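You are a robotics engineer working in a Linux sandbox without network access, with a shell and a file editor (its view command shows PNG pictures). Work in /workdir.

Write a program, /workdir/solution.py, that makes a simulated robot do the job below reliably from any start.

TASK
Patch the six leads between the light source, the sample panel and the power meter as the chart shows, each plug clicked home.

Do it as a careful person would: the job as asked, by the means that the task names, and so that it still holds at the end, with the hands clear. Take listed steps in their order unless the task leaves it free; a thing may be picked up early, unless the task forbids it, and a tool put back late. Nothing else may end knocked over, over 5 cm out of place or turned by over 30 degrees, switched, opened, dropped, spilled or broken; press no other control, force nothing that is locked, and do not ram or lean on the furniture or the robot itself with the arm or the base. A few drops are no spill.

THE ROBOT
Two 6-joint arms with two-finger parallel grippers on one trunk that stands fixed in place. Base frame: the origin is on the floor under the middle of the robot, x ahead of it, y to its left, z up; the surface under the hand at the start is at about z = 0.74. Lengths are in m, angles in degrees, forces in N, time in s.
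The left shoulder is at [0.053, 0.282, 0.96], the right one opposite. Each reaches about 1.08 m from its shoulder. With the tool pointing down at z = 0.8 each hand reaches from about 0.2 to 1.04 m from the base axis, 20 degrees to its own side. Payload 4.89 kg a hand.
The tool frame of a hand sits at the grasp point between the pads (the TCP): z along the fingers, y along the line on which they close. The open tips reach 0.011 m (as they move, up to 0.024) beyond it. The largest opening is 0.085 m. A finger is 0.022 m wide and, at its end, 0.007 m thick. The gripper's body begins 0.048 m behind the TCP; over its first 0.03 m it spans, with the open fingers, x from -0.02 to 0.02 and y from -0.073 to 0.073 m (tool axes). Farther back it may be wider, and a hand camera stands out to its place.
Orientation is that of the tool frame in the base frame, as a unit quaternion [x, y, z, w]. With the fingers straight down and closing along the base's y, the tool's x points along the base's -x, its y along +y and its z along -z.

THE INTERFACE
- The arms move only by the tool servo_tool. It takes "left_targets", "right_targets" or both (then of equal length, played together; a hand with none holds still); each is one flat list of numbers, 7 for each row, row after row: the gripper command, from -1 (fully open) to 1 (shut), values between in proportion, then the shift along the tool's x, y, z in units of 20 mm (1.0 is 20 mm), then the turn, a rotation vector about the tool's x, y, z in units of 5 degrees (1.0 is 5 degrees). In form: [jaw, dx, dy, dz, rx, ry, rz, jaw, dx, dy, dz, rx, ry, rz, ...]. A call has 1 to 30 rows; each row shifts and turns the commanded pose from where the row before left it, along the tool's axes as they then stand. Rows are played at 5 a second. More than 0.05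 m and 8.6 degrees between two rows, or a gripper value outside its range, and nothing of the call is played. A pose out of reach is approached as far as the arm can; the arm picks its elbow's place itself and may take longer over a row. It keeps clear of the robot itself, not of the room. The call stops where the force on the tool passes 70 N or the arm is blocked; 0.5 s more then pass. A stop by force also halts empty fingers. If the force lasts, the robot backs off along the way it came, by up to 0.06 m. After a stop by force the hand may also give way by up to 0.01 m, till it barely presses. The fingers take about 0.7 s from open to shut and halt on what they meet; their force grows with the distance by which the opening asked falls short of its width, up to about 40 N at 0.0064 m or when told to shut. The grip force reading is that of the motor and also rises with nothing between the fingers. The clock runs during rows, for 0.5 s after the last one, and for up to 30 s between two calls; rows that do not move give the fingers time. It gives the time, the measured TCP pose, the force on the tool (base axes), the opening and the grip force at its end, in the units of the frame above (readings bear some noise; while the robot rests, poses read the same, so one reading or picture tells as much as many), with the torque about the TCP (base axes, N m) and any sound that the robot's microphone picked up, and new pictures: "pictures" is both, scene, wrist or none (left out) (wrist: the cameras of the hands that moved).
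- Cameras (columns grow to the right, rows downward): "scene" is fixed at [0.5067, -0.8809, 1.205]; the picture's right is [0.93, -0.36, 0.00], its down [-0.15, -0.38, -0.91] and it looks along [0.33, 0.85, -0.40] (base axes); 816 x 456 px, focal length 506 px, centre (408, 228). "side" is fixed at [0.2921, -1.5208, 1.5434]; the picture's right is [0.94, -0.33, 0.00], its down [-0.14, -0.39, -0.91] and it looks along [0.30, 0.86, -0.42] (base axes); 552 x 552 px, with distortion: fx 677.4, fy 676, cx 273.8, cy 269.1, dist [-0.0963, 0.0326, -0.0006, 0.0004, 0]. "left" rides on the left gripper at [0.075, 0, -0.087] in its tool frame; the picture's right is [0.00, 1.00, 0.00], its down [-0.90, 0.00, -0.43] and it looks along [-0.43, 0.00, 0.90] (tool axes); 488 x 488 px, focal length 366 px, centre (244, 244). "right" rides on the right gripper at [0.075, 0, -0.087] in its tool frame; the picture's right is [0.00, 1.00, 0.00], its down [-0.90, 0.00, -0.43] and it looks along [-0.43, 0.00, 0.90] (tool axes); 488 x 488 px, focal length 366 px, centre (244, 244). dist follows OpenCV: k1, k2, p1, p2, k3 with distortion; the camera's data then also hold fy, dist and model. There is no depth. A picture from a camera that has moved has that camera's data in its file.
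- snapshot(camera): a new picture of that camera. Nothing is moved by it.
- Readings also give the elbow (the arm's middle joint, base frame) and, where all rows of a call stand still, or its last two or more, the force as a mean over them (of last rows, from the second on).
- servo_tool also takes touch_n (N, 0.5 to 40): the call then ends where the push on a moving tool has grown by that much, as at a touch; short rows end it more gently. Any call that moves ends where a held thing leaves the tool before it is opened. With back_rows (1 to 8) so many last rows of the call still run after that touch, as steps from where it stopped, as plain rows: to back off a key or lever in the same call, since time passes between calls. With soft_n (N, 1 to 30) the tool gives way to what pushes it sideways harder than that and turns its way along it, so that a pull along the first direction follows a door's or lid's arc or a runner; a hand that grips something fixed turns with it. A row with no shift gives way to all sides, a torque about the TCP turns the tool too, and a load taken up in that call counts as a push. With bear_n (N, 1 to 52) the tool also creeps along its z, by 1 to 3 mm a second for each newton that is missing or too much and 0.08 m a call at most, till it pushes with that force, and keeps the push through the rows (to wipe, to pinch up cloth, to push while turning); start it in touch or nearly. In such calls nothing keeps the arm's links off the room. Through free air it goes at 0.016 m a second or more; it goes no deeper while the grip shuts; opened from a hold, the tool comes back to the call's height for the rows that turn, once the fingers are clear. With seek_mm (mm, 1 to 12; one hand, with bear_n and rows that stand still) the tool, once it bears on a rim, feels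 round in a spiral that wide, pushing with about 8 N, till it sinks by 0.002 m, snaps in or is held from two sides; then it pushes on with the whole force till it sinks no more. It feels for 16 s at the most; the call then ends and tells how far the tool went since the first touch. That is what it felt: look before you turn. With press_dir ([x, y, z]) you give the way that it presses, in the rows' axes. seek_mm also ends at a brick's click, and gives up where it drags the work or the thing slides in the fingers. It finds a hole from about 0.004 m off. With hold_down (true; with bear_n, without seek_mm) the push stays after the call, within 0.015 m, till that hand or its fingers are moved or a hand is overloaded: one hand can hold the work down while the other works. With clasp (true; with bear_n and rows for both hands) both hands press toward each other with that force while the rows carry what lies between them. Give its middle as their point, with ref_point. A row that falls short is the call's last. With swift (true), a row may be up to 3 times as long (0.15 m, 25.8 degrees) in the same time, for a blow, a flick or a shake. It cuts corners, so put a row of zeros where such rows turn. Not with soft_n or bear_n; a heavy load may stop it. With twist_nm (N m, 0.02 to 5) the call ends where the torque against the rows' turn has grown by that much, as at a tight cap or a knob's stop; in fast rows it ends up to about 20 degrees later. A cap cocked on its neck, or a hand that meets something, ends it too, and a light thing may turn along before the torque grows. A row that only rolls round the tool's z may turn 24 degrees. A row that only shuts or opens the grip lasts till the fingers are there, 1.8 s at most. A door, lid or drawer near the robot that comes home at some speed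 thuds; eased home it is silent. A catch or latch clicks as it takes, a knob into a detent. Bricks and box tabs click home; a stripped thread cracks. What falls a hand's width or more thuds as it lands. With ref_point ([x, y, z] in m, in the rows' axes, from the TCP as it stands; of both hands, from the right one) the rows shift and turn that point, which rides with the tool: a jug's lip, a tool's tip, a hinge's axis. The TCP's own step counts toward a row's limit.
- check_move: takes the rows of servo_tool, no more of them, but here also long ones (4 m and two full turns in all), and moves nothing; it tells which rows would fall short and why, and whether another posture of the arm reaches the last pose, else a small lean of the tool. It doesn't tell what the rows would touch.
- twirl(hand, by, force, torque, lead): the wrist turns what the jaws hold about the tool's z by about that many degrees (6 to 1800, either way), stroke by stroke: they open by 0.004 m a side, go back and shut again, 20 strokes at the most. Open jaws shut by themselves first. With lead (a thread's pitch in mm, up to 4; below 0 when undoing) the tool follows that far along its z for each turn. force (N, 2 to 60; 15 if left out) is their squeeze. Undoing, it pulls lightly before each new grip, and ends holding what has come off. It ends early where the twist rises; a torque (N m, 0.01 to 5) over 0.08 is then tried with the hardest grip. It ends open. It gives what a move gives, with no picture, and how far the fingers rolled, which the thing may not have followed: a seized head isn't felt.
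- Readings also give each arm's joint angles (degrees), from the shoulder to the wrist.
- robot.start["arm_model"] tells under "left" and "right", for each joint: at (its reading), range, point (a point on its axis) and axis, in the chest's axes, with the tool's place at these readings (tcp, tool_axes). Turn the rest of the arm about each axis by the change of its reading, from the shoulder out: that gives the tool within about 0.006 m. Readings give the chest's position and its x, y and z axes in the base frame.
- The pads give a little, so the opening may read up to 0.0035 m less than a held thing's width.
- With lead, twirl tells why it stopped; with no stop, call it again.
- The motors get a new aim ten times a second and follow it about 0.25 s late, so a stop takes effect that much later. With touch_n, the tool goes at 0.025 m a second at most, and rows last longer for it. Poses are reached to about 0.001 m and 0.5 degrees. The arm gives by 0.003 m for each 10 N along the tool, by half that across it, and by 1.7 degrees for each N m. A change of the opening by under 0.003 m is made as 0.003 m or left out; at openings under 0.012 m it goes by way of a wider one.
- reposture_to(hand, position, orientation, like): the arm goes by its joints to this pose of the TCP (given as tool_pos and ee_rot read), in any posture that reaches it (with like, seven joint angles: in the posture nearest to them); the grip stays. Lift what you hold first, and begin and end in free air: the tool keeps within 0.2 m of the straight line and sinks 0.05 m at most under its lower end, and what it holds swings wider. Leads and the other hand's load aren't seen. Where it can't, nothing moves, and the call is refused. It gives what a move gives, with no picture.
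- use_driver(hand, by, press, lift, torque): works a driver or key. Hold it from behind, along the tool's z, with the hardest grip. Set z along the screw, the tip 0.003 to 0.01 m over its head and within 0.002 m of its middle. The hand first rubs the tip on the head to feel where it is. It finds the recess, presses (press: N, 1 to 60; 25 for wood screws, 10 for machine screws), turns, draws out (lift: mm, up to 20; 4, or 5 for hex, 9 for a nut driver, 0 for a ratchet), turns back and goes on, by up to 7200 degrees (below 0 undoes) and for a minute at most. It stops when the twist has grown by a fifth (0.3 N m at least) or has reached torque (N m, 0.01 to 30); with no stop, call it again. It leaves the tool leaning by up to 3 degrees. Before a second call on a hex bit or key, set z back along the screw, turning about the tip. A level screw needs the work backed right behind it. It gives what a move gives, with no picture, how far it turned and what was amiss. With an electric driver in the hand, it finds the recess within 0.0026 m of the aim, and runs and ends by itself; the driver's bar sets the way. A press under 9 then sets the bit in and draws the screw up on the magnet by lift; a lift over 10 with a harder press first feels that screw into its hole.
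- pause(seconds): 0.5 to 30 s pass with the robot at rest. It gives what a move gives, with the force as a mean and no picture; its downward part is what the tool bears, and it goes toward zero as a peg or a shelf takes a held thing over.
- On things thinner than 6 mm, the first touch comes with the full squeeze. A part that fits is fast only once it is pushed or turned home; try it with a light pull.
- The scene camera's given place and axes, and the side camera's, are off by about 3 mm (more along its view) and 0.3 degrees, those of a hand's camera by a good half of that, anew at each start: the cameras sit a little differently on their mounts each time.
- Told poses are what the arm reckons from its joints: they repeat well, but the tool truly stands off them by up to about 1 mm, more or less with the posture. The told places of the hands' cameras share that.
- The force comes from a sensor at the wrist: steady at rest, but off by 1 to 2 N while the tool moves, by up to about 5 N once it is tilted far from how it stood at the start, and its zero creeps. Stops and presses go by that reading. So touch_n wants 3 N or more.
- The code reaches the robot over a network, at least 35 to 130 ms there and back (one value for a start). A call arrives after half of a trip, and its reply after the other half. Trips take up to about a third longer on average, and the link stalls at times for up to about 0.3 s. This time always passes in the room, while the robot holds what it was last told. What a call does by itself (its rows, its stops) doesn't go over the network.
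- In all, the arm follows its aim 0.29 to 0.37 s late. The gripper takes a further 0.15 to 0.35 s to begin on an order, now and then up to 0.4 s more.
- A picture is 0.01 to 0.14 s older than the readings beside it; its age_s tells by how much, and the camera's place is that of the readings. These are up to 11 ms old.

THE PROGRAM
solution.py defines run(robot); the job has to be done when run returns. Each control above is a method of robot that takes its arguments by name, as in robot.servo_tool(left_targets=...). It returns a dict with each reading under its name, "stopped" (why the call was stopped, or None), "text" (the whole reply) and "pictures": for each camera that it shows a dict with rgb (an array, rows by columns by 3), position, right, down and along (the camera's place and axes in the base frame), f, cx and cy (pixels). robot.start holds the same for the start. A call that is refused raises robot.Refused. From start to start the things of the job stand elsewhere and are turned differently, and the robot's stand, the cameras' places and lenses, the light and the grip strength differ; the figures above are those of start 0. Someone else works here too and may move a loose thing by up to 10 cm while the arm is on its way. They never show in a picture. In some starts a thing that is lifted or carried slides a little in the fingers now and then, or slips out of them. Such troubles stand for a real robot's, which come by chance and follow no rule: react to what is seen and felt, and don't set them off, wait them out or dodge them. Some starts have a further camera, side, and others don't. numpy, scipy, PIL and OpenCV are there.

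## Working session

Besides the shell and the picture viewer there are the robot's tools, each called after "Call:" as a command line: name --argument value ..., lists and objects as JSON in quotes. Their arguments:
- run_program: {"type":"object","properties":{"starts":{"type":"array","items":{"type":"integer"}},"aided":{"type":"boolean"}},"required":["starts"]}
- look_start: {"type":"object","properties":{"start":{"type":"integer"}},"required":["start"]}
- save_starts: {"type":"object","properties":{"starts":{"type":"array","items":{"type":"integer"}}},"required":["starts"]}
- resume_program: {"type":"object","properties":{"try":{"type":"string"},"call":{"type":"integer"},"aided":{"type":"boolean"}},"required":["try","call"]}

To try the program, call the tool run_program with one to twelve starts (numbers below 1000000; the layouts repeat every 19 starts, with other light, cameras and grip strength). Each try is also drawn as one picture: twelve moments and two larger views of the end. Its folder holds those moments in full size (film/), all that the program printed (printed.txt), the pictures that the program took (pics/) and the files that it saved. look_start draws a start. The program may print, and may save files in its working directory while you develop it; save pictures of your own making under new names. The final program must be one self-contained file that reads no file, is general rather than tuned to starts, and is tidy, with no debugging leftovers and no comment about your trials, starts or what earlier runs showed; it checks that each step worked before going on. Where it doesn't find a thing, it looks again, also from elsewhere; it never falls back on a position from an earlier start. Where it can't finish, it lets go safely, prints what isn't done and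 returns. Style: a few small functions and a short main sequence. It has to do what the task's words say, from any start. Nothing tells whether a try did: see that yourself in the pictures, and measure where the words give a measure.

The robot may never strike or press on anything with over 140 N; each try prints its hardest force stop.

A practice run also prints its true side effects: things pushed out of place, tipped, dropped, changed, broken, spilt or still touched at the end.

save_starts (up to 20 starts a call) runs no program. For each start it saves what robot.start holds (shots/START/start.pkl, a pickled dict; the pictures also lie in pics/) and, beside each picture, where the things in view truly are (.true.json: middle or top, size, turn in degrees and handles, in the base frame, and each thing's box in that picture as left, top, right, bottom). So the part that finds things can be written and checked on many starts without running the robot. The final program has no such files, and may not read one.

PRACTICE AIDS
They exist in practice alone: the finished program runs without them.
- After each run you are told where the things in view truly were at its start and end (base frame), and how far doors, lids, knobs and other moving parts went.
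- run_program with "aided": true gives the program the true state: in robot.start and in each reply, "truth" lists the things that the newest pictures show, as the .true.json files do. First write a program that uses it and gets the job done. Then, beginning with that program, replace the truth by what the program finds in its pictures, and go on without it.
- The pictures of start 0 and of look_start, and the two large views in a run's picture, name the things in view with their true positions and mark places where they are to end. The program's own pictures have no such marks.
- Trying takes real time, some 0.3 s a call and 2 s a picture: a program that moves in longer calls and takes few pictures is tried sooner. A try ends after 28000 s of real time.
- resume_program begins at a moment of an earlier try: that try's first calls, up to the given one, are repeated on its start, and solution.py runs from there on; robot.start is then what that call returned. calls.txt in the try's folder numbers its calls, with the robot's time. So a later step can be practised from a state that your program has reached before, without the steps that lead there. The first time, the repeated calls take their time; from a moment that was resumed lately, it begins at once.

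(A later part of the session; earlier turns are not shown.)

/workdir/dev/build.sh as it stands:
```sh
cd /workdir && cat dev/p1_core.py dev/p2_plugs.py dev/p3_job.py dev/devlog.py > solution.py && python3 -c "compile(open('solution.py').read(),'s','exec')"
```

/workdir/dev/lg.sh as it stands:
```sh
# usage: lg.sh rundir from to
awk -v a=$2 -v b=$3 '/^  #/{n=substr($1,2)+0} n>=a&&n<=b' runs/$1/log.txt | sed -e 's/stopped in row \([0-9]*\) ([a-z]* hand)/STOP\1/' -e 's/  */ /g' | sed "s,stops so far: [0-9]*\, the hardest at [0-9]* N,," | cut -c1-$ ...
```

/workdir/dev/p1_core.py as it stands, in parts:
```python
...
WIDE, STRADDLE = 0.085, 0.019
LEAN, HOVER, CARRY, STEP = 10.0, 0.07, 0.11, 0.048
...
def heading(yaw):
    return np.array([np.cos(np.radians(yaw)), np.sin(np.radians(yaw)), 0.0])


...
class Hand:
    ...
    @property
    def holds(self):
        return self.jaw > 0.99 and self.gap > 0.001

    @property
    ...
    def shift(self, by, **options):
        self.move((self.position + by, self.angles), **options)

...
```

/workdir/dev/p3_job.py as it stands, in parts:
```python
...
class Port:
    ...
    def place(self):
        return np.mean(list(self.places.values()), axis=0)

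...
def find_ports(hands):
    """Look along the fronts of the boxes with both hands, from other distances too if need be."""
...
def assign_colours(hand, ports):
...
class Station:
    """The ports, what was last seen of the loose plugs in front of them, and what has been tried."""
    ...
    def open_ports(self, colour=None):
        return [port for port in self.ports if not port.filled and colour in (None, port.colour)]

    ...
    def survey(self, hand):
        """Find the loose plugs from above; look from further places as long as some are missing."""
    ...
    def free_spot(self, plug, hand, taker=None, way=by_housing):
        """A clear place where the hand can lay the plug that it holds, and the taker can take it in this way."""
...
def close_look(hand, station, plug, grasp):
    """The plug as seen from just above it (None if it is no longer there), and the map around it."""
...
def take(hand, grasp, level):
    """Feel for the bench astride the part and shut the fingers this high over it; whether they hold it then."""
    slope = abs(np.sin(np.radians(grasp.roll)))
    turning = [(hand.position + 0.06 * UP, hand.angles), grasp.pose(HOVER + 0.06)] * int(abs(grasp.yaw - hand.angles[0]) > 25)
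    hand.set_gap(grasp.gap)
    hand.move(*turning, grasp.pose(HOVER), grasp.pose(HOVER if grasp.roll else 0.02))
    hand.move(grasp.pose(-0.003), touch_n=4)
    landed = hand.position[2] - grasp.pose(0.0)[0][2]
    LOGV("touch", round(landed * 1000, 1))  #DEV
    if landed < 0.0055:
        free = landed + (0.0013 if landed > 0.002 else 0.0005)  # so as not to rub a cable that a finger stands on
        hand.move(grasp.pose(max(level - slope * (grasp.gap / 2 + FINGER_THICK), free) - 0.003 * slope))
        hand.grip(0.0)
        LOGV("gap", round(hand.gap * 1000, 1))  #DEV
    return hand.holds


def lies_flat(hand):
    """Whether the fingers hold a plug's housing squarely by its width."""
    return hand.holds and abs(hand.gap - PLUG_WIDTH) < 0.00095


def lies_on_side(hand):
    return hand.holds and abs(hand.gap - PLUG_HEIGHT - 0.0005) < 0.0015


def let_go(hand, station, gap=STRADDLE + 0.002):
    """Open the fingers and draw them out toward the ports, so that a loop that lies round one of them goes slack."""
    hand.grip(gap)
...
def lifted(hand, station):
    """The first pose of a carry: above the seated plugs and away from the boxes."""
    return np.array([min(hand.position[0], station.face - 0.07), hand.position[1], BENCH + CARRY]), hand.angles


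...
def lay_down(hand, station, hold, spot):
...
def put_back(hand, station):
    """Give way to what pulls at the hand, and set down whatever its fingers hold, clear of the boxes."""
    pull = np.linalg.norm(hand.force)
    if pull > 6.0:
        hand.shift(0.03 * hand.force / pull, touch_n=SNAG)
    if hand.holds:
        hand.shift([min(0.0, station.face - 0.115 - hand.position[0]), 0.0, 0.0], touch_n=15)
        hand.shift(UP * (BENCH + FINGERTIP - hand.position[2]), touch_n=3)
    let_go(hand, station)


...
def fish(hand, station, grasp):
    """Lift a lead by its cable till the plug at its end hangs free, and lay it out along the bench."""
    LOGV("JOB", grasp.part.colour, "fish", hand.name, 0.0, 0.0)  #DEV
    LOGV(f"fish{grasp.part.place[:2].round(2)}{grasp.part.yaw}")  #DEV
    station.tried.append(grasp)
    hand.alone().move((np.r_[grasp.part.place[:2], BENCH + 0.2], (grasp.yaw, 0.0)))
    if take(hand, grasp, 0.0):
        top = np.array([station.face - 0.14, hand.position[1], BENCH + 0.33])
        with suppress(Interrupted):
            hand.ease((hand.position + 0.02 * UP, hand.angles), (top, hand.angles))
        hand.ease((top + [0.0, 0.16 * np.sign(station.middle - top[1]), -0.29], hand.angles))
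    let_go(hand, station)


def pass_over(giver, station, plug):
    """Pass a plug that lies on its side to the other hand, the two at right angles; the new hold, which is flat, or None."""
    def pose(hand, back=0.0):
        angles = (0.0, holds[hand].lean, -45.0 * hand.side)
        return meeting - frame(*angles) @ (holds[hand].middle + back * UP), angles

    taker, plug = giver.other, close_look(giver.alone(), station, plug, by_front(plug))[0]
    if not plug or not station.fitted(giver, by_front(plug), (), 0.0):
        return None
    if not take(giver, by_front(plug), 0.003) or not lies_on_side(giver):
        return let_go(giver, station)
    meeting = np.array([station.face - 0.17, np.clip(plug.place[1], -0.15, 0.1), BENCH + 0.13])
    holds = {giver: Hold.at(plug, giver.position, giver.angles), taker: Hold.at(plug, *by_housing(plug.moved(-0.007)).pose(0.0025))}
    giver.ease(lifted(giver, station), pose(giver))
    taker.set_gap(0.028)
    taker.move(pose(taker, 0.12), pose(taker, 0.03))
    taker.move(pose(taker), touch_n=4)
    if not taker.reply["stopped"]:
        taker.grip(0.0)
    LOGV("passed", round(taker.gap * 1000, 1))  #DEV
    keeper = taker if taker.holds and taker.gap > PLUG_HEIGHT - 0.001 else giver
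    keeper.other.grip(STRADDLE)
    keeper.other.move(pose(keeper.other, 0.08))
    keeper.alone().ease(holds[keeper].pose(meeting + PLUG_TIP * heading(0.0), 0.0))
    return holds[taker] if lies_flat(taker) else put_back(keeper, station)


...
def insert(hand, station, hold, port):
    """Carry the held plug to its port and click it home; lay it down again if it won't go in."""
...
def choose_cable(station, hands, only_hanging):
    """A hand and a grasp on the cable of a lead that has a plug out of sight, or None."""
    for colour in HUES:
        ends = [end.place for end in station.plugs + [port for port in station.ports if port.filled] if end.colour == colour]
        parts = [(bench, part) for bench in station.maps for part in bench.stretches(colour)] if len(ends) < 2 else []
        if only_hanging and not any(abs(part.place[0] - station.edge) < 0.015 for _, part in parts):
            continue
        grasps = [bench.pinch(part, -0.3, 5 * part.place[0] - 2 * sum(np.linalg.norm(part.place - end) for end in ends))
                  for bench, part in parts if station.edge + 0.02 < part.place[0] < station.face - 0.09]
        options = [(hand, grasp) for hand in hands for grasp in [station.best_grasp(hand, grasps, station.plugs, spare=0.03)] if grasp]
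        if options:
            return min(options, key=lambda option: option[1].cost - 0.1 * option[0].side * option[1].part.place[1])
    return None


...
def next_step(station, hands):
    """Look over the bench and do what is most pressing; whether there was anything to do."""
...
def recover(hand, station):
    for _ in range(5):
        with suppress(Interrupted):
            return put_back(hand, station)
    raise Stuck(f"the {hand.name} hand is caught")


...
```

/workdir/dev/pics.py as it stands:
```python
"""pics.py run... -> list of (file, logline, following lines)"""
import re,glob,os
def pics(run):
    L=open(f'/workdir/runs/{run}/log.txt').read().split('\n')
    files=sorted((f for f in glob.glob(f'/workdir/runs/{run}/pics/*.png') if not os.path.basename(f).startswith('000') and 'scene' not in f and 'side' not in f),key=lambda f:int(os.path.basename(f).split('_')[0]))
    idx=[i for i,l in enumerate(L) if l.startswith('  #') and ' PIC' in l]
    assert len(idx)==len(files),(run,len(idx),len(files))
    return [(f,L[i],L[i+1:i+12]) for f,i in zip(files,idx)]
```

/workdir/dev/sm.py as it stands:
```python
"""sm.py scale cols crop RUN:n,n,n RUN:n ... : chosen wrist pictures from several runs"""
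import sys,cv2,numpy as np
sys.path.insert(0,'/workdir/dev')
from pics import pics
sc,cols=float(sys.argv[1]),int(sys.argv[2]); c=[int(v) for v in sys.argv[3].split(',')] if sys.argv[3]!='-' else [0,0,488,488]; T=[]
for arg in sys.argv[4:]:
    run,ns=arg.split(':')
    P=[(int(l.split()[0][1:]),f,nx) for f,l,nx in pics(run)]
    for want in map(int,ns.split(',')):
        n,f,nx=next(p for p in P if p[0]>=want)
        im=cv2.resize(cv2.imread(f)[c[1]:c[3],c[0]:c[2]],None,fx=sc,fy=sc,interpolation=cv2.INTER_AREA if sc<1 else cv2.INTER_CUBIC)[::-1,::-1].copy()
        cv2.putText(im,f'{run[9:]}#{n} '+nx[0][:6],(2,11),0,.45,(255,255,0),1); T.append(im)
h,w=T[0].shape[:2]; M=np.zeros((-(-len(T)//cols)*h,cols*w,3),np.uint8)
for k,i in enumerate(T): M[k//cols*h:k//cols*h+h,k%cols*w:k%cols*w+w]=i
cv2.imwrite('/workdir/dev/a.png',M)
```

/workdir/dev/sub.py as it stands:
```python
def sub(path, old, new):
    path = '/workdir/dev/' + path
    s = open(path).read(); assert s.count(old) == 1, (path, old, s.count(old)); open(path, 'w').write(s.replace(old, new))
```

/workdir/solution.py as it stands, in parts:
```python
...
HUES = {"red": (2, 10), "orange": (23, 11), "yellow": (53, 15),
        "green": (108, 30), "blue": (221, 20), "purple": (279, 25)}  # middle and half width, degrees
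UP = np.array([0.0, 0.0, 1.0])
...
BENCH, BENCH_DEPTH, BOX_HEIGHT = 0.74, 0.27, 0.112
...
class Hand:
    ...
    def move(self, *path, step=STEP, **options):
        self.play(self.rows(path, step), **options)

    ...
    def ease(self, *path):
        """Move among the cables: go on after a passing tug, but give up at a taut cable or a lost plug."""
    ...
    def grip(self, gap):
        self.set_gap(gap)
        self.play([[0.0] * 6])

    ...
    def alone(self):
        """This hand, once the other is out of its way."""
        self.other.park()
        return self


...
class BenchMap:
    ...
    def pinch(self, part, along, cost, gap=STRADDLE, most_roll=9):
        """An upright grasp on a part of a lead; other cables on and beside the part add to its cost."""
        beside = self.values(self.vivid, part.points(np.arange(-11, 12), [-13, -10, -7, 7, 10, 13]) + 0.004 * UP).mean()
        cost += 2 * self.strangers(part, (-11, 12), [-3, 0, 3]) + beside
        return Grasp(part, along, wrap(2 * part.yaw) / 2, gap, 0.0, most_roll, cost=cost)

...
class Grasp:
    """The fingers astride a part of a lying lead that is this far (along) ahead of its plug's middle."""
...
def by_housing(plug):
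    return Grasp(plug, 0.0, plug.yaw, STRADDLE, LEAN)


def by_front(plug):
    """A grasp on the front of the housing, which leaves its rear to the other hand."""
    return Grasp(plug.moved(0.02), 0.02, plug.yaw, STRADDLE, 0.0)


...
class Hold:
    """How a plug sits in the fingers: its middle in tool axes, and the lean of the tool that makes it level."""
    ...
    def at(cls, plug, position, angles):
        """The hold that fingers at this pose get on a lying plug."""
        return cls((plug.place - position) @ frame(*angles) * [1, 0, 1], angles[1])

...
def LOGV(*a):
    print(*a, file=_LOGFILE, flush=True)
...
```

View /workdir/dev/a.png

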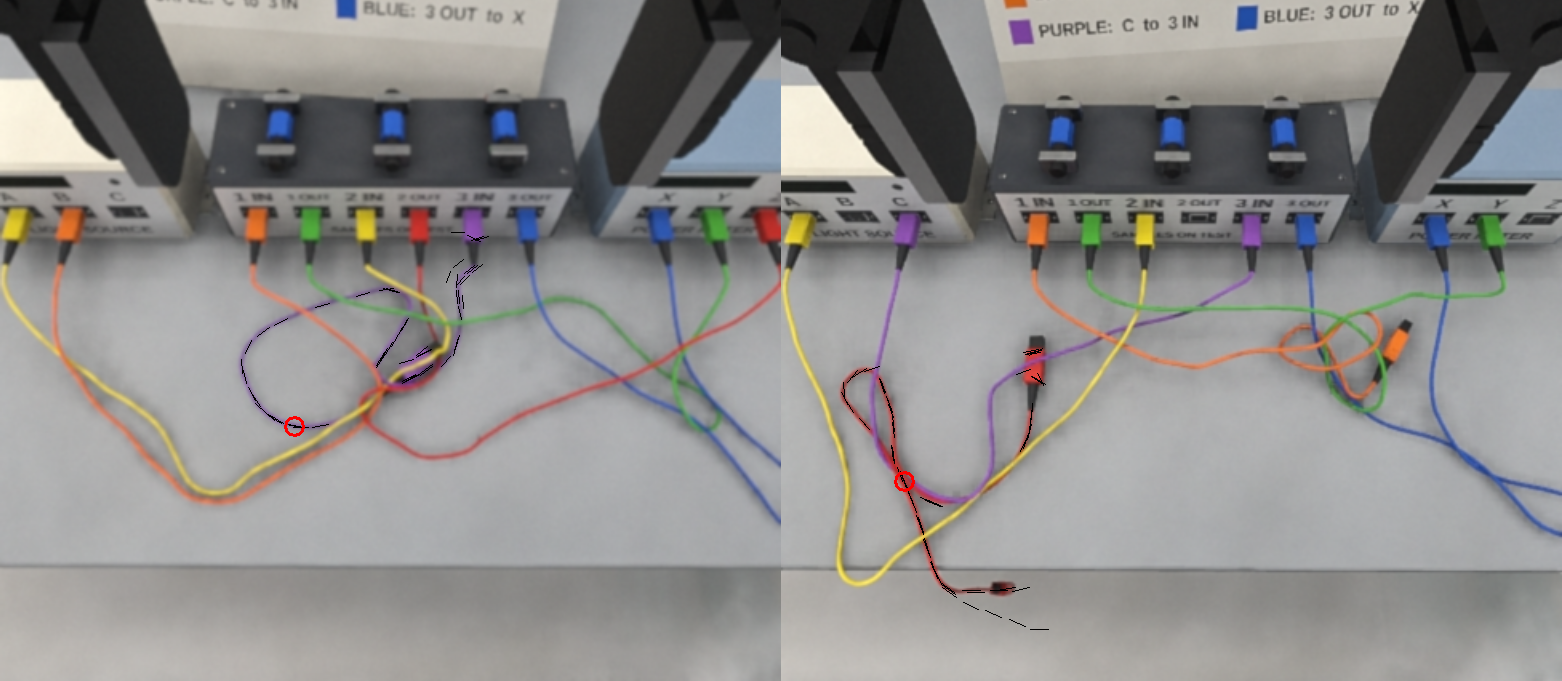

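```bash
cd /workdir/dev; python3 - <<'E'
from sub import sub
sub('p3_job.py',"5 * part.place[0] - 2 * sum(np.linalg.norm(part.place - end) for end in ends)","2 * part.place[0] - sum(np.linalg.norm(part.place - end) for end in ends)")
E
cd /workdir; cat > dev/dbg_tail.py <<'E'


def run(robot):
    global lies_on_side
    hands = left, right = [Hand(robot, "left"), Hand(robot, "right")]
    hands[1].other, hands[0].other = hands
    ports = find_ports(hands)
    assign_colours(right, ports)
    station = Station(ports)

    def pick(hand, colour, key):
        station.survey(hand.alone())
        plug = min((p for p in station.plugs if p.colour == colour), key=key)
        plug, bench = close_look(hand, station, plug, by_housing(plug))
        take(hand, by_housing(plug), 0.0035)
        return plug, Hold.at(plug, hand.position, hand.angles)

    plug, hold = pick(left, "yellow", lambda p: -p.place[1])
    insert(left, station, hold, ports[0])
    plug, hold = pick(left, "yellow", lambda p: -p.place[1])
    out = np.array([station.edge - 0.07, plug.place[1] + 0.06, BENCH + 0.1])
    left.ease(lifted(left, station), (out, left.angles), (out - 0.2 * UP, left.angles))
    left.grip(0.03)
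    left.move((out - [0.02, 0, 0.12], left.angles), (out + 0.1 * UP, left.angles))
    plug, hold = pick(right, "blue", lambda p: -p.place[1])
    spot = station.free_spot(plug, right, left, by_front)
    lay_down(right, station, hold, spot)
    keep, lies_on_side = lies_on_side, lies_flat
    pass_over(left, station, spot)
    lies_on_side = keep
    robot.snapshot(camera="scene")
    for port in ports:
        if port.colour not in ("yellow", "blue"):
            port.filled = True
    LOGV("JOB", "none", "X", "x", 0, 0)
    for _ in range(9):
        try:
            station.ports = [p for p in ports if p.colour in ("yellow", "blue") ]
            for c in ("red", "green", "orange", "purple"):
                HUES_ALL.pop(c, None)
            if not station.open_ports() or not next_step(station, hands):
                break
        except Interrupted as trouble:
            LOGV("interrupted", trouble)
            recover(trouble.hand, station)
    print([(p.name, p.clicked) for p in station.ports])
HUES_ALL = HUES
E
sh dev/build.sh; cat dev/dbg_tail.py >> solution.py
```

```text
(no output)
```

Call:
run_program --starts '[0,1,4]' --aided true

```text
start 0: the program ran to its end; ended at 432 s after 185 calls; force stops 0; side effects: none; picture: runs/020_start0/film.png
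truly, at the start (base frame, m): yellow test lead middle [0.669, 0.237, 0.742]; yellow test plug middle [0.682, 0.036, 0.745], turned -172.0 degrees; yellow test plug middle [0.705, 0.105, 0.745], turned -172.0 degrees; orange test lead middle [0.804, -0.302, 0.743]; orange test plug middle [0.814, -0.108, 0.745], turned -8.0 degrees; orange test plug middle [0.837, -0.177, 0.745], turned -8.0 degrees; purple test lead middle [0.878, 0.256, 0.742]; purple test plug middle [0.831, 0.064, 0.745], turned 170.0 degrees; purple test plug middle [0.874, 0.123, 0.745], turned 170.0 degrees; green test lead middle [0.789, -0.448, 0.742]; green test plug middle [0.751, -0.252, 0.745], turned 7.0 degrees; green test plug middle [0.791, -0.313, 0.745], turned 7.0 degrees; red test lead middle [0.76, 0.072, 0.742]; red test plug middle [0.69, -0.115, 0.745], turned 164.0 degrees; red test plug middle [0.739, -0.061, 0.745], turned 164.0 degrees; blue test lead middle [0.672, -0.422, 0.742]
truly, at the end (base frame, m): yellow test lead middle [0.678, 0.201, 0.646]; yellow test plug middle [0.634, 0.198, 0.369], turned 173.0 degrees; yellow test plug middle [0.886, 0.206, 0.786], turned -90.0 degrees; orange test lead middle [0.804, -0.302, 0.743]; orange test plug middle [0.814, -0.108, 0.745], turned -8.0 degrees; orange test plug middle [0.837, -0.177, 0.745], turned -8.0 degrees; purple test lead middle [0.878, 0.256, 0.742]; purple test plug middle [0.831, 0.064, 0.745], turned 170.0 degrees; purple test plug middle [0.874, 0.123, 0.745], turned 170.0 degrees; green test lead middle [0.789, -0.448, 0.742]; green test plug middle [0.751, -0.252, 0.745], turned 7.0 degrees; green test plug middle [0.791, -0.313, 0.745], turned 7.0 degrees; red test lead middle [0.759, 0.072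, 0.742]; red test plug middle [0.69, -0.114, 0.745], turned 164.0 degrees; red test plug middle [0.739, -0.061, 0.745], turned 164.0 degrees; blue test lead middle [0.609, -0.264, 0.669]
[('A', True), ('2 IN', False), ('3 OUT', False), ('X', False)]

start 1: the program ran to its end; ended at 492 s after 198 calls; force stops 0; side effects: none; picture: runs/020_start1/film.png
truly, at the start (base frame, m): yellow test lead middle [0.677, 0.296, 0.742]; yellow test plug middle [0.627, 0.096, 0.745], turned 172.0 degrees; yellow test plug middle [0.672, 0.165, 0.745], turned 173.0 degrees; orange test lead middle [0.705, -0.241, 0.744]; orange test plug middle [0.781, -0.069, 0.745], turned -28.0 degrees; orange test plug middle [0.779, -0.141, 0.745], turned -28.0 degrees; purple test lead middle [0.796, 0.255, 0.742]; purple test plug middle [0.782, 0.058, 0.745], turned 180.0 degrees; purple test plug middle [0.814, 0.123, 0.745], turned 180.0 degrees; green test lead middle [0.729, -0.324, 0.742]; green test plug middle [0.672, -0.133, 0.745], turned 12.0 degrees; green test plug middle [0.717, -0.19, 0.745], turned 12.0 degrees; red test lead middle [0.69, 0.232, 0.743]; red test plug middle [0.702, 0.039, 0.745], turned -171.0 degrees; red test plug middle [0.726, 0.095, 0.745], turned -172.0 degrees; blue test lead middle [0.69, -0.427, 0.742]
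truly, at the end (base frame, m): yellow test lead middle [0.633, 0.176, 0.663]; yellow test plug middle [0.583, 0.153, 0.39], turned -163.0 degrees; yellow test plug middle [0.835, 0.255, 0.786], turned -88.0 degrees; orange test lead middle [0.701, -0.24, 0.744]; orange test plug middle [0.779, -0.07, 0.745], turned -31.0 degrees; orange test plug middle [0.779, -0.141, 0.745], turned -28.0 degrees; purple test lead middle [0.796, 0.255, 0.742]; purple test plug middle [0.782, 0.058, 0.745], turned 180.0 degrees; purple test plug middle [0.814, 0.123, 0.745], turned 180.0 degrees; green test lead middle [0.728, -0.325, 0.742]; green test plug middle [0.671, -0.134, 0.746], turned 12.0 degrees; green test plug middle [0.717, -0.19, 0.745], turned 12.0 degrees; red test lead middle [0.652, 0.159, 0.753]; red test plug middle [0.695, 0.031, 0.745], turned -117.0 degrees; red test plug middle [0.72, 0.127, 0.745], turned 166.0 degrees; blue test lead middle [0.583, -0.316, 0.712]
[('A', True), ('2 IN', False), ('3 OUT', False), ('X', False)]

start 4: the program ran to its end; ended at 432 s after 184 calls; force stops 0; side effects: none; picture: runs/020_start4/film.png
truly, at the start (base frame, m): yellow test lead middle [0.688, 0.266, 0.742]; yellow test plug middle [0.67, 0.065, 0.745], turned 179.0 degrees; yellow test plug middle [0.703, 0.129, 0.745], turned 179.0 degrees; orange test lead middle [0.834, -0.287, 0.745]; orange test plug middle [0.85, -0.094, 0.745], turned -7.0 degrees; orange test plug middle [0.874, -0.162, 0.745], turned -7.0 degrees; purple test lead middle [0.84, 0.154, 0.742]; purple test plug middle [0.793, -0.028, 0.745], turned 155.0 degrees; purple test plug middle [0.85, 0.017, 0.745], turned 155.0 degrees; green test lead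 middle [0.86, -0.446, 0.742]; green test plug middle [0.83, -0.249, 0.745], turned 5.0 degrees; green test plug middle [0.867, -0.311, 0.745], turned 5.0 degrees; red test lead middle [0.746, 0.258, 0.742]; red test plug middle [0.744, 0.059, 0.745], turned -177.0 degrees; red test plug middle [0.772, 0.126, 0.745], turned -177.0 degrees; blue test lead middle [0.628, -0.36, 0.702]
truly, at the end (base frame, m): yellow test lead middle [0.679, 0.212, 0.645]; yellow test plug middle [0.635, 0.212, 0.37], turned 174.0 degrees; yellow test plug middle [0.885, 0.205, 0.785], turned -90.0 degrees; orange test lead middle [0.834, -0.287, 0.745]; orange test plug middle [0.85, -0.094, 0.745], turned -7.0 degrees; orange test plug middle [0.874, -0.162, 0.745], turned -7.0 degrees; purple test lead middle [0.84, 0.154, 0.742]; purple test plug middle [0.793, -0.028, 0.745], turned 155.0 degrees; purple test plug middle [0.85, 0.017, 0.745], turned 155.0 degrees; green test lead middle [0.86, -0.446, 0.742]; green test plug middle [0.83, -0.249, 0.745], turned 5.0 degrees; green test plug middle [0.867, -0.311, 0.745], turned 5.0 degrees; red test lead middle [0.746, 0.258, 0.742]; red test plug middle [0.744, 0.059, 0.745], turned -177.0 degrees; red test plug middle [0.772, 0.126, 0.745], turned -177.0 degrees; blue test lead middle [0.612, -0.266, 0.676]
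[('A', True), ('2 IN', False), ('3 OUT', False), ('X', False)]
```

```bash
cd /workdir; python3 dev/jx.py -a 020_start0 020_start1 | cut -c1-140;  sh dev/lg.sh 020_start0 60 86 170 | sed -e "s/{'touch_n': /T/"; python3 dev/sm.py 1.0 3 0,0,488,400 020_start0:66,80,100
```

```text
== 020_start0: 10 jobs, t=431.6, [('A', True), ('2 IN', False), ('3 OUT', False), ('X', False)]
  #75 none X x [seen 2/12]
  #79 yellow fish l fish[0.67 0.2 ]10 g0.7 [seen 2/12]
  #92 yellow fish l fish[0.69 0.2 ]10 g0.5 [seen 2/12]
  #104 yellow fish l fish[0.71 0.21]10 g0.7 [seen 2/12]
  #116 yellow fish l fish[0.73 0.21]10 g0.5 [seen 2/12]
  #128 yellow fish l fish[0.75 0.21]0 g0.7 [seen 2/12]
  #140 yellow fish l fish[0.78 0.21]0 g0.5 [seen 2/12]
  #152 yellow fish l fish[0.8  0.22]0 g0.5 [seen 2/12]
  #164 yellow fish l fish[0.66 0.2 ]0 g0.7 [seen 2/12]
  #176 yellow fish l fish[0.75 0.21]0 g0.7
== 020_start1: 10 jobs, t=492.4, [('A', True), ('2 IN', False), ('3 OUT', False), ('X', False)]
  #74 none X x [seen 2/12]
  #78 yellow fish l fish[0.68 0.29]-10 g0.0 [seen 2/12]
  #91 yellow fish l fish[0.7  0.28]-10 g0.7 [seen 2/12]
  #103 yellow fish l fish[0.72 0.28]0 g0.0 [seen 2/12]
  #115 yellow fish l fish[0.66 0.28]-20 g1.6 tug#122(7) tug#123(12) tug#124(6) INTERRUPTED [seen 2/12]
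  #134 yellow fish l fish[0.65 0.23]10 g0.0 [seen 2/12]
  #146 yellow fish l fish[0.68 0.23]0 g0.7 [seen 2/12]
  #158 yellow fish l fish[0.72 0.24]20 g0.5 [seen 2/12]
  #170 yellow fish l fish[0.74 0.25]20 g0.0 [seen 2/12]
  #182 yellow fish l fish[0.61 0.24]0 g2.3 tug#189(6) tug#190(10) tug#191(6) INTERRUPTED
 #60 t=160.7 l n=1 p=[ 0.708 -0.1799 0.7663] a=[82.6 0.2 0.2] f=[ 0.4 -0.6 0.4] g=19.1 
 #61 t=161.9 l n=1 p=[ 0.7079 -0.1798 0.7663] a=[82.6 0.2 0.2] f=[ 0.6 -0.6 0.3] g=14.5 
gap 14.5
 #62 t=166.0 l n=3 p=[ 0.7079 -0.1797 0.8499] a=[82.6 0.2 0.2] f=[ 0.4 -0.9 -0.4] g=14.5 T9.0} 
 #63 t=169.8 l n=16 p=[ 0.754 -0.1348 0.8858] a=[ 0.2 0. -45.2] f=[-0.6 -0.1 -0.4] g=14.5 T9.0} 
 #64 t=172.5 r n=10 p=[ 0.7178 -0.1871 0.9037] a=[-0.1 9.8 44.7] f=[-2.7 2.8 -4.9] g=28.3 
 #65 t=174.3 r n=1 p=[ 0.7238 -0.1657 0.8865] a=[ 0.1 10.1 45.1] f=[-2.1 3.3 -4.3] g=28.3 T4} 
 #66 t=175.8 r n=1 p=[ 0.7236 -0.1661 0.886 ] a=[ 0.3 10.3 45.1] f=[-2.6 1.9 -4.7] g=10.8 
passed 10.8
 #67 t=177.0 l n=1 p=[ 0.7548 -0.1349 0.8856] a=[ 0.5 -0.3 -45.2] f=[-0.1 0.4 -0.5] g=19.1 
 #68 t=178.1 l n=2 p=[ 0.7539 -0.0792 0.9412] a=[ -0.2 0.4 -45. ] f=[-0.3 0.1 -0.8] g=19.1 
 #69 t=181.4 l n=13 p=[0.5806 0.4206 1.0306] a=[ 0.1 -0. -0.1] f=[ 0.1 -0.5 -0.1] g=19.1 
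 #70 t=183.2 r n=6 p=[ 0.7232 -0.1493 0.8925] a=[ 0.1 9.8 -0.2] f=[-0.3 -0.3 0. ] g=10.8 T9.0} 
 #71 t=184.1 r n=1 p=[ 0.7232 -0.1495 0.8926] a=[-0. 9.8 -0.1] f=[-0.7 0. -0.6] g=10.8 T15} 
 #72 t=190.1 r n=3 p=[ 0.7233 -0.1496 0.7689] a=[-0. 9.8 -0.1] f=[-0.4 0.5 0.7] g=10.8 T3} STOP3: TOUCH 
 #73 t=191.3 r n=1 p=[ 0.7233 -0.1496 0.7689] a=[-0. 9.8 -0.1] f=[-0.5 0.1 0.4] g=20.7 
 #74 t=194.0 r n=2 p=[ 0.7229 -0.1499 0.8193] a=[-0. 9.8 -0.1] f=[-0.7 -0.1 0.1] g=20.7 T9.0} 
 #75 t=199.3 r n=4 p=[ 0.7934 -0.1489 0.9098] a=[-0. 9.6 -0.1] f=[-0.3 0.7 -0.1] g=20.7 T9.0} 
JOB none X x 0 0
 #76 t=201.4 r n=7 p=[ 0.714 -0.101 1.1097] a=[-0. -0. 0.] f=[0.6 0. 0.1] g=85.1 PIC 
 #77 t=203.4 r n=5 p=[ 0.7156 -0.1005 1.1109] a=[ -0.2 0.3 -21.9] f=[0.6 0. 2. ] g=85.1 PIC 
 #78 t=205.8 r n=8 p=[ 0.7139 -0.1007 1.1098] a=[-0.1 -0.4 22.1] f=[-0.9 1.3 -2.3] g=85.1 PIC 
 #79 t=207.7 r n=5 p=[ 0.6244 -0.2006 1.1096] a=[-0. 0.2 -0.1] f=[ 0. 0.6 -0.2] g=85.1 PIC 
survey b(0.698,-0.284,33,0.8) b(0.734,-0.149,1,0.6)
JOB yellow fish left 0.0 0.0
fish[0.67 0.2 ]10
 #80 t=211.4 r n=10 p=[ 0.58 -0.5786 1.03 ] a=[-0. 0.1 -0.1] f=[ 0.3 -0.1 -0.7] g=85.1 
 #81 t=214.2 l n=6 p=[0.6691 0.2049 0.9392] a=[10. 0.1 0.3] f=[ 0. -0.3 0.1] g=19.1 
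 #82 t=216.7 l n=5 p=[0.668 0.2037 0.7832] a=[10. -0.4 -0.1] f=[ 0.6 -0.7 0.2] g=19.1 
 #83 t=218.4 l n=1 p=[0.668 0.2043 0.7643] a=[10. 0.2 0.1] f=[-0.5 0.1 1.5] g=19.1 T4} STOP1: TOUCH 
touch 0.6
 #84 t=219.3 l n=1 p=[0.6695 0.2048 0.7646] a=[10. -0.5 -0.1] f=[ 0.1 -0.5 0.9] g=19.1 
 #85 t=220.8 l n=1 p=[0.6693 0.2048 0.7645] a=[10. -0.4 -0.1] f=[ 0.4 -0.8 0.5] g=0.7 
gap 0.7
 #86 t=222.0 l n=1 p=[0.6693 0.2047 0.7645] a=[10. -0.4 -0.1] f=[ 0.1 -1. 0.3] g=20.7 
```

View /workdir/dev/a.png

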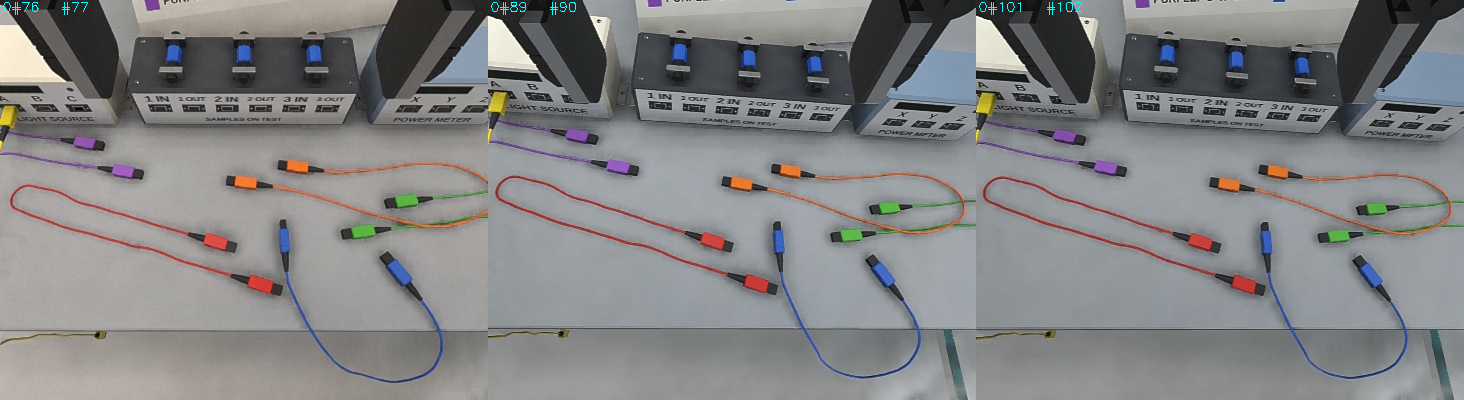

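```bash
cd /workdir/dev; python3 - <<'E'
from sub import sub
sub('p1_core.py',"""    def holds(self):
        return self.jaw > 0.99 and self.gap > 0.001
""","""    def shut(self):
        return self.jaw > 0.99

    @property
    def holds(self):
        return self.shut and self.gap > 0.0003
""")
sub('p3_job.py','''over it; whether they hold it then."""''','''over it; whether they got down that far."""''')
sub('p3_job.py','''        LOGV("gap", round(hand.gap * 1000, 1))  #DEV
    return hand.holds
''','''        LOGV("gap", round(hand.gap * 1000, 1))  #DEV
    return hand.shut


def take_hanging(hand, grasp):
    """Shut the fingers on a cable that hangs from the bench's edge, a hand's width further down."""
    position, angles = grasp.pose(-0.1)
    before = position - 0.08 * heading(0.0)
    hand.move((before + 0.3 * UP, angles), (before, angles))
    hand.move((position, angles), touch_n=5)
    hand.grip(0.0)
    LOGV("gap", round(hand.gap * 1000, 1))  #DEV
    hand.ease((position - 0.045 * heading(0.0), angles), (position + [-0.045, 0.0, 0.16], angles))
    return hand.holds
''')
sub('p3_job.py','''    hand.alone().move((np.r_[grasp.part.place[:2], BENCH + 0.2], (grasp.yaw, 0.0)))
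    if take(hand, grasp, 0.0):
        top = np.array([station.face - 0.14, hand.position[1], BENCH + 0.33])
        with suppress(Interrupted):
            hand.ease((hand.position + 0.02 * UP, hand.angles), (top, hand.angles))
        hand.ease((top + [0.0, 0.16 * np.sign(station.middle - top[1]), -0.29], hand.angles))
''','''    hand.alone().move(grasp.pose(0.2))
    if take_hanging(hand, grasp) if grasp.lean else take(hand, grasp, 0.0):
        top, angles = np.array([station.face - 0.13, hand.position[1], BENCH + 0.33]), (grasp.yaw, 0.0)
        with suppress(Interrupted):
            hand.ease((hand.position + 0.02 * UP, hand.angles), (top, angles))
        hand.ease((top + [0.0, 0.2 * np.sign(station.middle - top[1]), -0.29], angles))
''')
sub('p3_job.py','''        if only_hanging and not any(abs(part.place[0] - station.edge) < 0.015 for _, part in parts):
            continue
        grasps = [bench.pinch(part, -0.3, 2 * part.place[0] - sum(np.linalg.norm(part.place - end) for end in ends))
                  for bench, part in parts if station.edge + 0.02 < part.place[0] < station.face - 0.09]
''','''        grasps = [Grasp(replace(part, place=np.r_[station.edge + 0.012, part.place[1:]]), -0.3, 0.0, WIDE, 45.0)
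                  for _, part in parts if 0.0 < part.place[0] - station.edge < 0.02]
        if grasps or not only_hanging:
            grasps += [bench.pinch(part, -0.3, 2 * part.place[0] - sum(np.linalg.norm(part.place - end) for end in ends))
                       for bench, part in parts if station.edge + 0.02 < part.place[0] < station.face - 0.09]
''')
sub('p3_job.py','''    if hand.holds:
        hand.shift([min(0.0''','''    if hand.position[2] < BENCH:
        hand.shift(-0.05 * heading(0.0), touch_n=15)
        hand.shift(UP * (BENCH + CARRY - hand.position[2]), touch_n=15)
    elif hand.holds:
        hand.shift([min(0.0''')
sub('p3_job.py',"if not take(giver, by_front(plug), 0.003) or not lies_on_side(giver):","if not (take(giver, by_front(plug), 0.003) and lies_on_side(giver)):")
E
cd /workdir; sh dev/build.sh; cat dev/dbg_tail.py >> solution.py
```

```text
(no output)
```

Call:
run_program --starts '[0,1,4]' --aided true

```text
start 0: the program crashed; ended at 526 s after 211 calls; force stops 1, the hardest at 108 N; side effects: wl yellow lead is still touched; picture: runs/021_start0/film.png
truly, at the start (base frame, m): yellow test lead middle [0.669, 0.237, 0.742]; yellow test plug middle [0.682, 0.036, 0.745], turned -172.0 degrees; yellow test plug middle [0.705, 0.105, 0.745], turned -172.0 degrees; orange test lead middle [0.804, -0.302, 0.743]; orange test plug middle [0.814, -0.108, 0.745], turned -8.0 degrees; orange test plug middle [0.837, -0.177, 0.745], turned -8.0 degrees; purple test lead middle [0.878, 0.256, 0.742]; purple test plug middle [0.831, 0.064, 0.745], turned 170.0 degrees; purple test plug middle [0.874, 0.123, 0.745], turned 170.0 degrees; green test lead middle [0.789, -0.448, 0.742]; green test plug middle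 [0.751, -0.252, 0.745], turned 7.0 degrees; green test plug middle [0.791, -0.313, 0.745], turned 7.0 degrees; red test lead middle [0.76, 0.072, 0.742]; red test plug middle [0.69, -0.115, 0.745], turned 164.0 degrees; red test plug middle [0.739, -0.061, 0.745], turned 164.0 degrees; blue test lead middle [0.672, -0.422, 0.742]
truly, at the end (base frame, m): yellow test lead middle [0.753, 0.135, 0.855]; yellow test plug middle [0.63, 0.107, 0.65], turned -129.0 degrees; yellow test plug middle [0.883, 0.204, 0.788], turned -87.0 degrees; orange test lead middle [0.804, -0.302, 0.743]; orange test plug middle [0.814, -0.108, 0.745], turned -8.0 degrees; orange test plug middle [0.837, -0.177, 0.745], turned -8.0 degrees; purple test lead middle [0.878, 0.256, 0.742]; purple test plug middle [0.831, 0.064, 0.745], turned 170.0 degrees; purple test plug middle [0.874, 0.123, 0.745], turned 170.0 degrees; green test lead middle [0.789, -0.448, 0.742]; green test plug middle [0.751, -0.252, 0.745], turned 7.0 degrees; green test plug middle [0.791, -0.313, 0.745], turned 7.0 degrees; red test lead middle [0.76, 0.072, 0.742]; red test plug middle [0.69, -0.115, 0.745], turned 164.0 degrees; red test plug middle [0.739, -0.061, 0.745], turned 164.0 degrees; blue test lead middle [0.609, -0.263, 0.67]
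Traceback (most recent call last):
  File "solution.py", line 1173, in run
    if not station.open_ports() or not next_step(station, hands):
                                       ~~~~~~~~~^^^^^^^^^^^^^^^^
  File "solution.py", line 1065, in next_step
    station.survey(min(hands[::-1], key=lambda hand: hand.parked).alone())
    ~~~~~~~~~~~~~~^^^^^^^^^^^^^^^^^^^^^^^^^^^^^^^^^^^^^^^^^^^^^^^^^^^^^^^^
  File "solution.py", line 654, in survey
    view = hand.look((spot, (0.0, 0.0, roll + np.degrees(np.arctan2(self.middle + aside - spot[1], 0.45)))))
  File "solution.py", line 154, in look
    self.play(self.rows(path) + [[0.0] * 6] * 2, picture=True)
    ~~~~~~~~~^^^^^^^^^^^^^^^^^^^^^^^^^^^^^^^^^^^^^^^^^^^^^^^^^
  File "solution.py", line 115, in play
    raise Interrupted(self, self.reply["stopped"])
<run_path>.Interrupted: stopped in row 4 (left hand): the force on the tool passed its limit at 108 N (the readings are from after the stop); the commanded pose is now the measured one

During handling of the above exception, another exception occurred:

Traceback (most recent call last):
  File "solution.py", line 1177, in run
    recover(trouble.hand, station)
    ~~~~~~~^^^^^^^^^^^^^^^^^^^^^^^
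  File "solution.py", line 1079, in recover
    raise Stuck(f"the {hand.name} hand is caught")
<run_path>.Stuck: the left hand is caught

start 1: the program ran to its end; ended at 588 s after 220 calls; force stops 0; side effects: none; picture: runs/021_start1/film.png
truly, at the start (base frame, m): yellow test lead middle [0.677, 0.296, 0.742]; yellow test plug middle [0.627, 0.096, 0.745], turned 172.0 degrees; yellow test plug middle [0.672, 0.165, 0.745], turned 173.0 degrees; orange test lead middle [0.705, -0.241, 0.744]; orange test plug middle [0.781, -0.069, 0.745], turned -28.0 degrees; orange test plug middle [0.779, -0.141, 0.745], turned -28.0 degrees; purple test lead middle [0.796, 0.255, 0.742]; purple test plug middle [0.782, 0.058, 0.745], turned 180.0 degrees; purple test plug middle [0.814, 0.123, 0.745], turned 180.0 degrees; green test lead middle [0.729, -0.324, 0.742]; green test plug middle [0.672, -0.133, 0.745], turned 12.0 degrees; green test plug middle [0.717, -0.19, 0.745], turned 12.0 degrees; red test lead middle [0.69, 0.232, 0.743]; red test plug middle [0.702, 0.039, 0.745], turned -171.0 degrees; red test plug middle [0.726, 0.095, 0.745], turned -172.0 degrees; blue test lead middle [0.69, -0.427, 0.742]
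truly, at the end (base frame, m): yellow test lead middle [0.73, 0.076, 0.77]; yellow test plug middle [0.836, -0.028, 0.786], turned -90.0 degrees; yellow test plug middle [0.835, 0.255, 0.786], turned -89.0 degrees; orange test lead middle [0.701, -0.243, 0.744]; orange test plug middle [0.776, -0.073, 0.745], turned -33.0 degrees; orange test plug middle [0.779, -0.141, 0.745], turned -28.0 degrees; purple test lead middle [0.796, 0.255, 0.742]; purple test plug middle [0.782, 0.058, 0.745], turned 180.0 degrees; purple test plug middle [0.814, 0.123, 0.745], turned 180.0 degrees; green test lead middle [0.728, -0.324, 0.742]; green test plug middle [0.67, -0.133, 0.745], turned 11.0 degrees; green test plug middle [0.717, -0.191, 0.745], turned 12.0 degrees; red test lead middle [0.736, 0.147, 0.751]; red test plug middle [0.721, 0.202, 0.748], turned 8.0 degrees; red test plug middle [0.743, 0.164, 0.746], turned 177.0 degrees; blue test lead middle [0.681, -0.269, 0.75]
[('A', True), ('2 IN', True), ('3 OUT', False), ('X', True)]

start 4: the program ran to its end; ended at 570 s after 207 calls; force stops 0; side effects: none; picture: runs/021_start4/film.png
truly, at the start (base frame, m): yellow test lead middle [0.688, 0.266, 0.742]; yellow test plug middle [0.67, 0.065, 0.745], turned 179.0 degrees; yellow test plug middle [0.703, 0.129, 0.745], turned 179.0 degrees; orange test lead middle [0.834, -0.287, 0.745]; orange test plug middle [0.85, -0.094, 0.745], turned -7.0 degrees; orange test plug middle [0.874, -0.162, 0.745], turned -7.0 degrees; purple test lead middle [0.84, 0.154, 0.742]; purple test plug middle [0.793, -0.028, 0.745], turned 155.0 degrees; purple test plug middle [0.85, 0.017, 0.745], turned 155.0 degrees; green test lead middle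 [0.86, -0.446, 0.742]; green test plug middle [0.83, -0.249, 0.745], turned 5.0 degrees; green test plug middle [0.867, -0.311, 0.745], turned 5.0 degrees; red test lead middle [0.746, 0.258, 0.742]; red test plug middle [0.744, 0.059, 0.745], turned -177.0 degrees; red test plug middle [0.772, 0.126, 0.745], turned -177.0 degrees; blue test lead middle [0.628, -0.36, 0.702]
truly, at the end (base frame, m): yellow test lead middle [0.823, 0.0, 0.757]; yellow test plug middle [0.725, 0.039, 0.745], turned -174.0 degrees; yellow test plug middle [0.882, 0.206, 0.786], turned -90.0 degrees; orange test lead middle [0.834, -0.287, 0.745]; orange test plug middle [0.85, -0.093, 0.745], turned -7.0 degrees; orange test plug middle [0.874, -0.162, 0.745], turned -7.0 degrees; purple test lead middle [0.84, 0.154, 0.742]; purple test plug middle [0.793, -0.028, 0.745], turned 155.0 degrees; purple test plug middle [0.85, 0.017, 0.745], turned 155.0 degrees; green test lead middle [0.86, -0.446, 0.742]; green test plug middle [0.83, -0.249, 0.745], turned 5.0 degrees; green test plug middle [0.867, -0.311, 0.745], turned 5.0 degrees; red test lead middle [0.746, 0.258, 0.742]; red test plug middle [0.744, 0.059, 0.745], turned -177.0 degrees; red test plug middle [0.772, 0.126, 0.745], turned -177.0 degrees; blue test lead middle [0.68, -0.295, 0.738]
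[('A', True), ('2 IN', False), ('3 OUT', False), ('X', True)]
```

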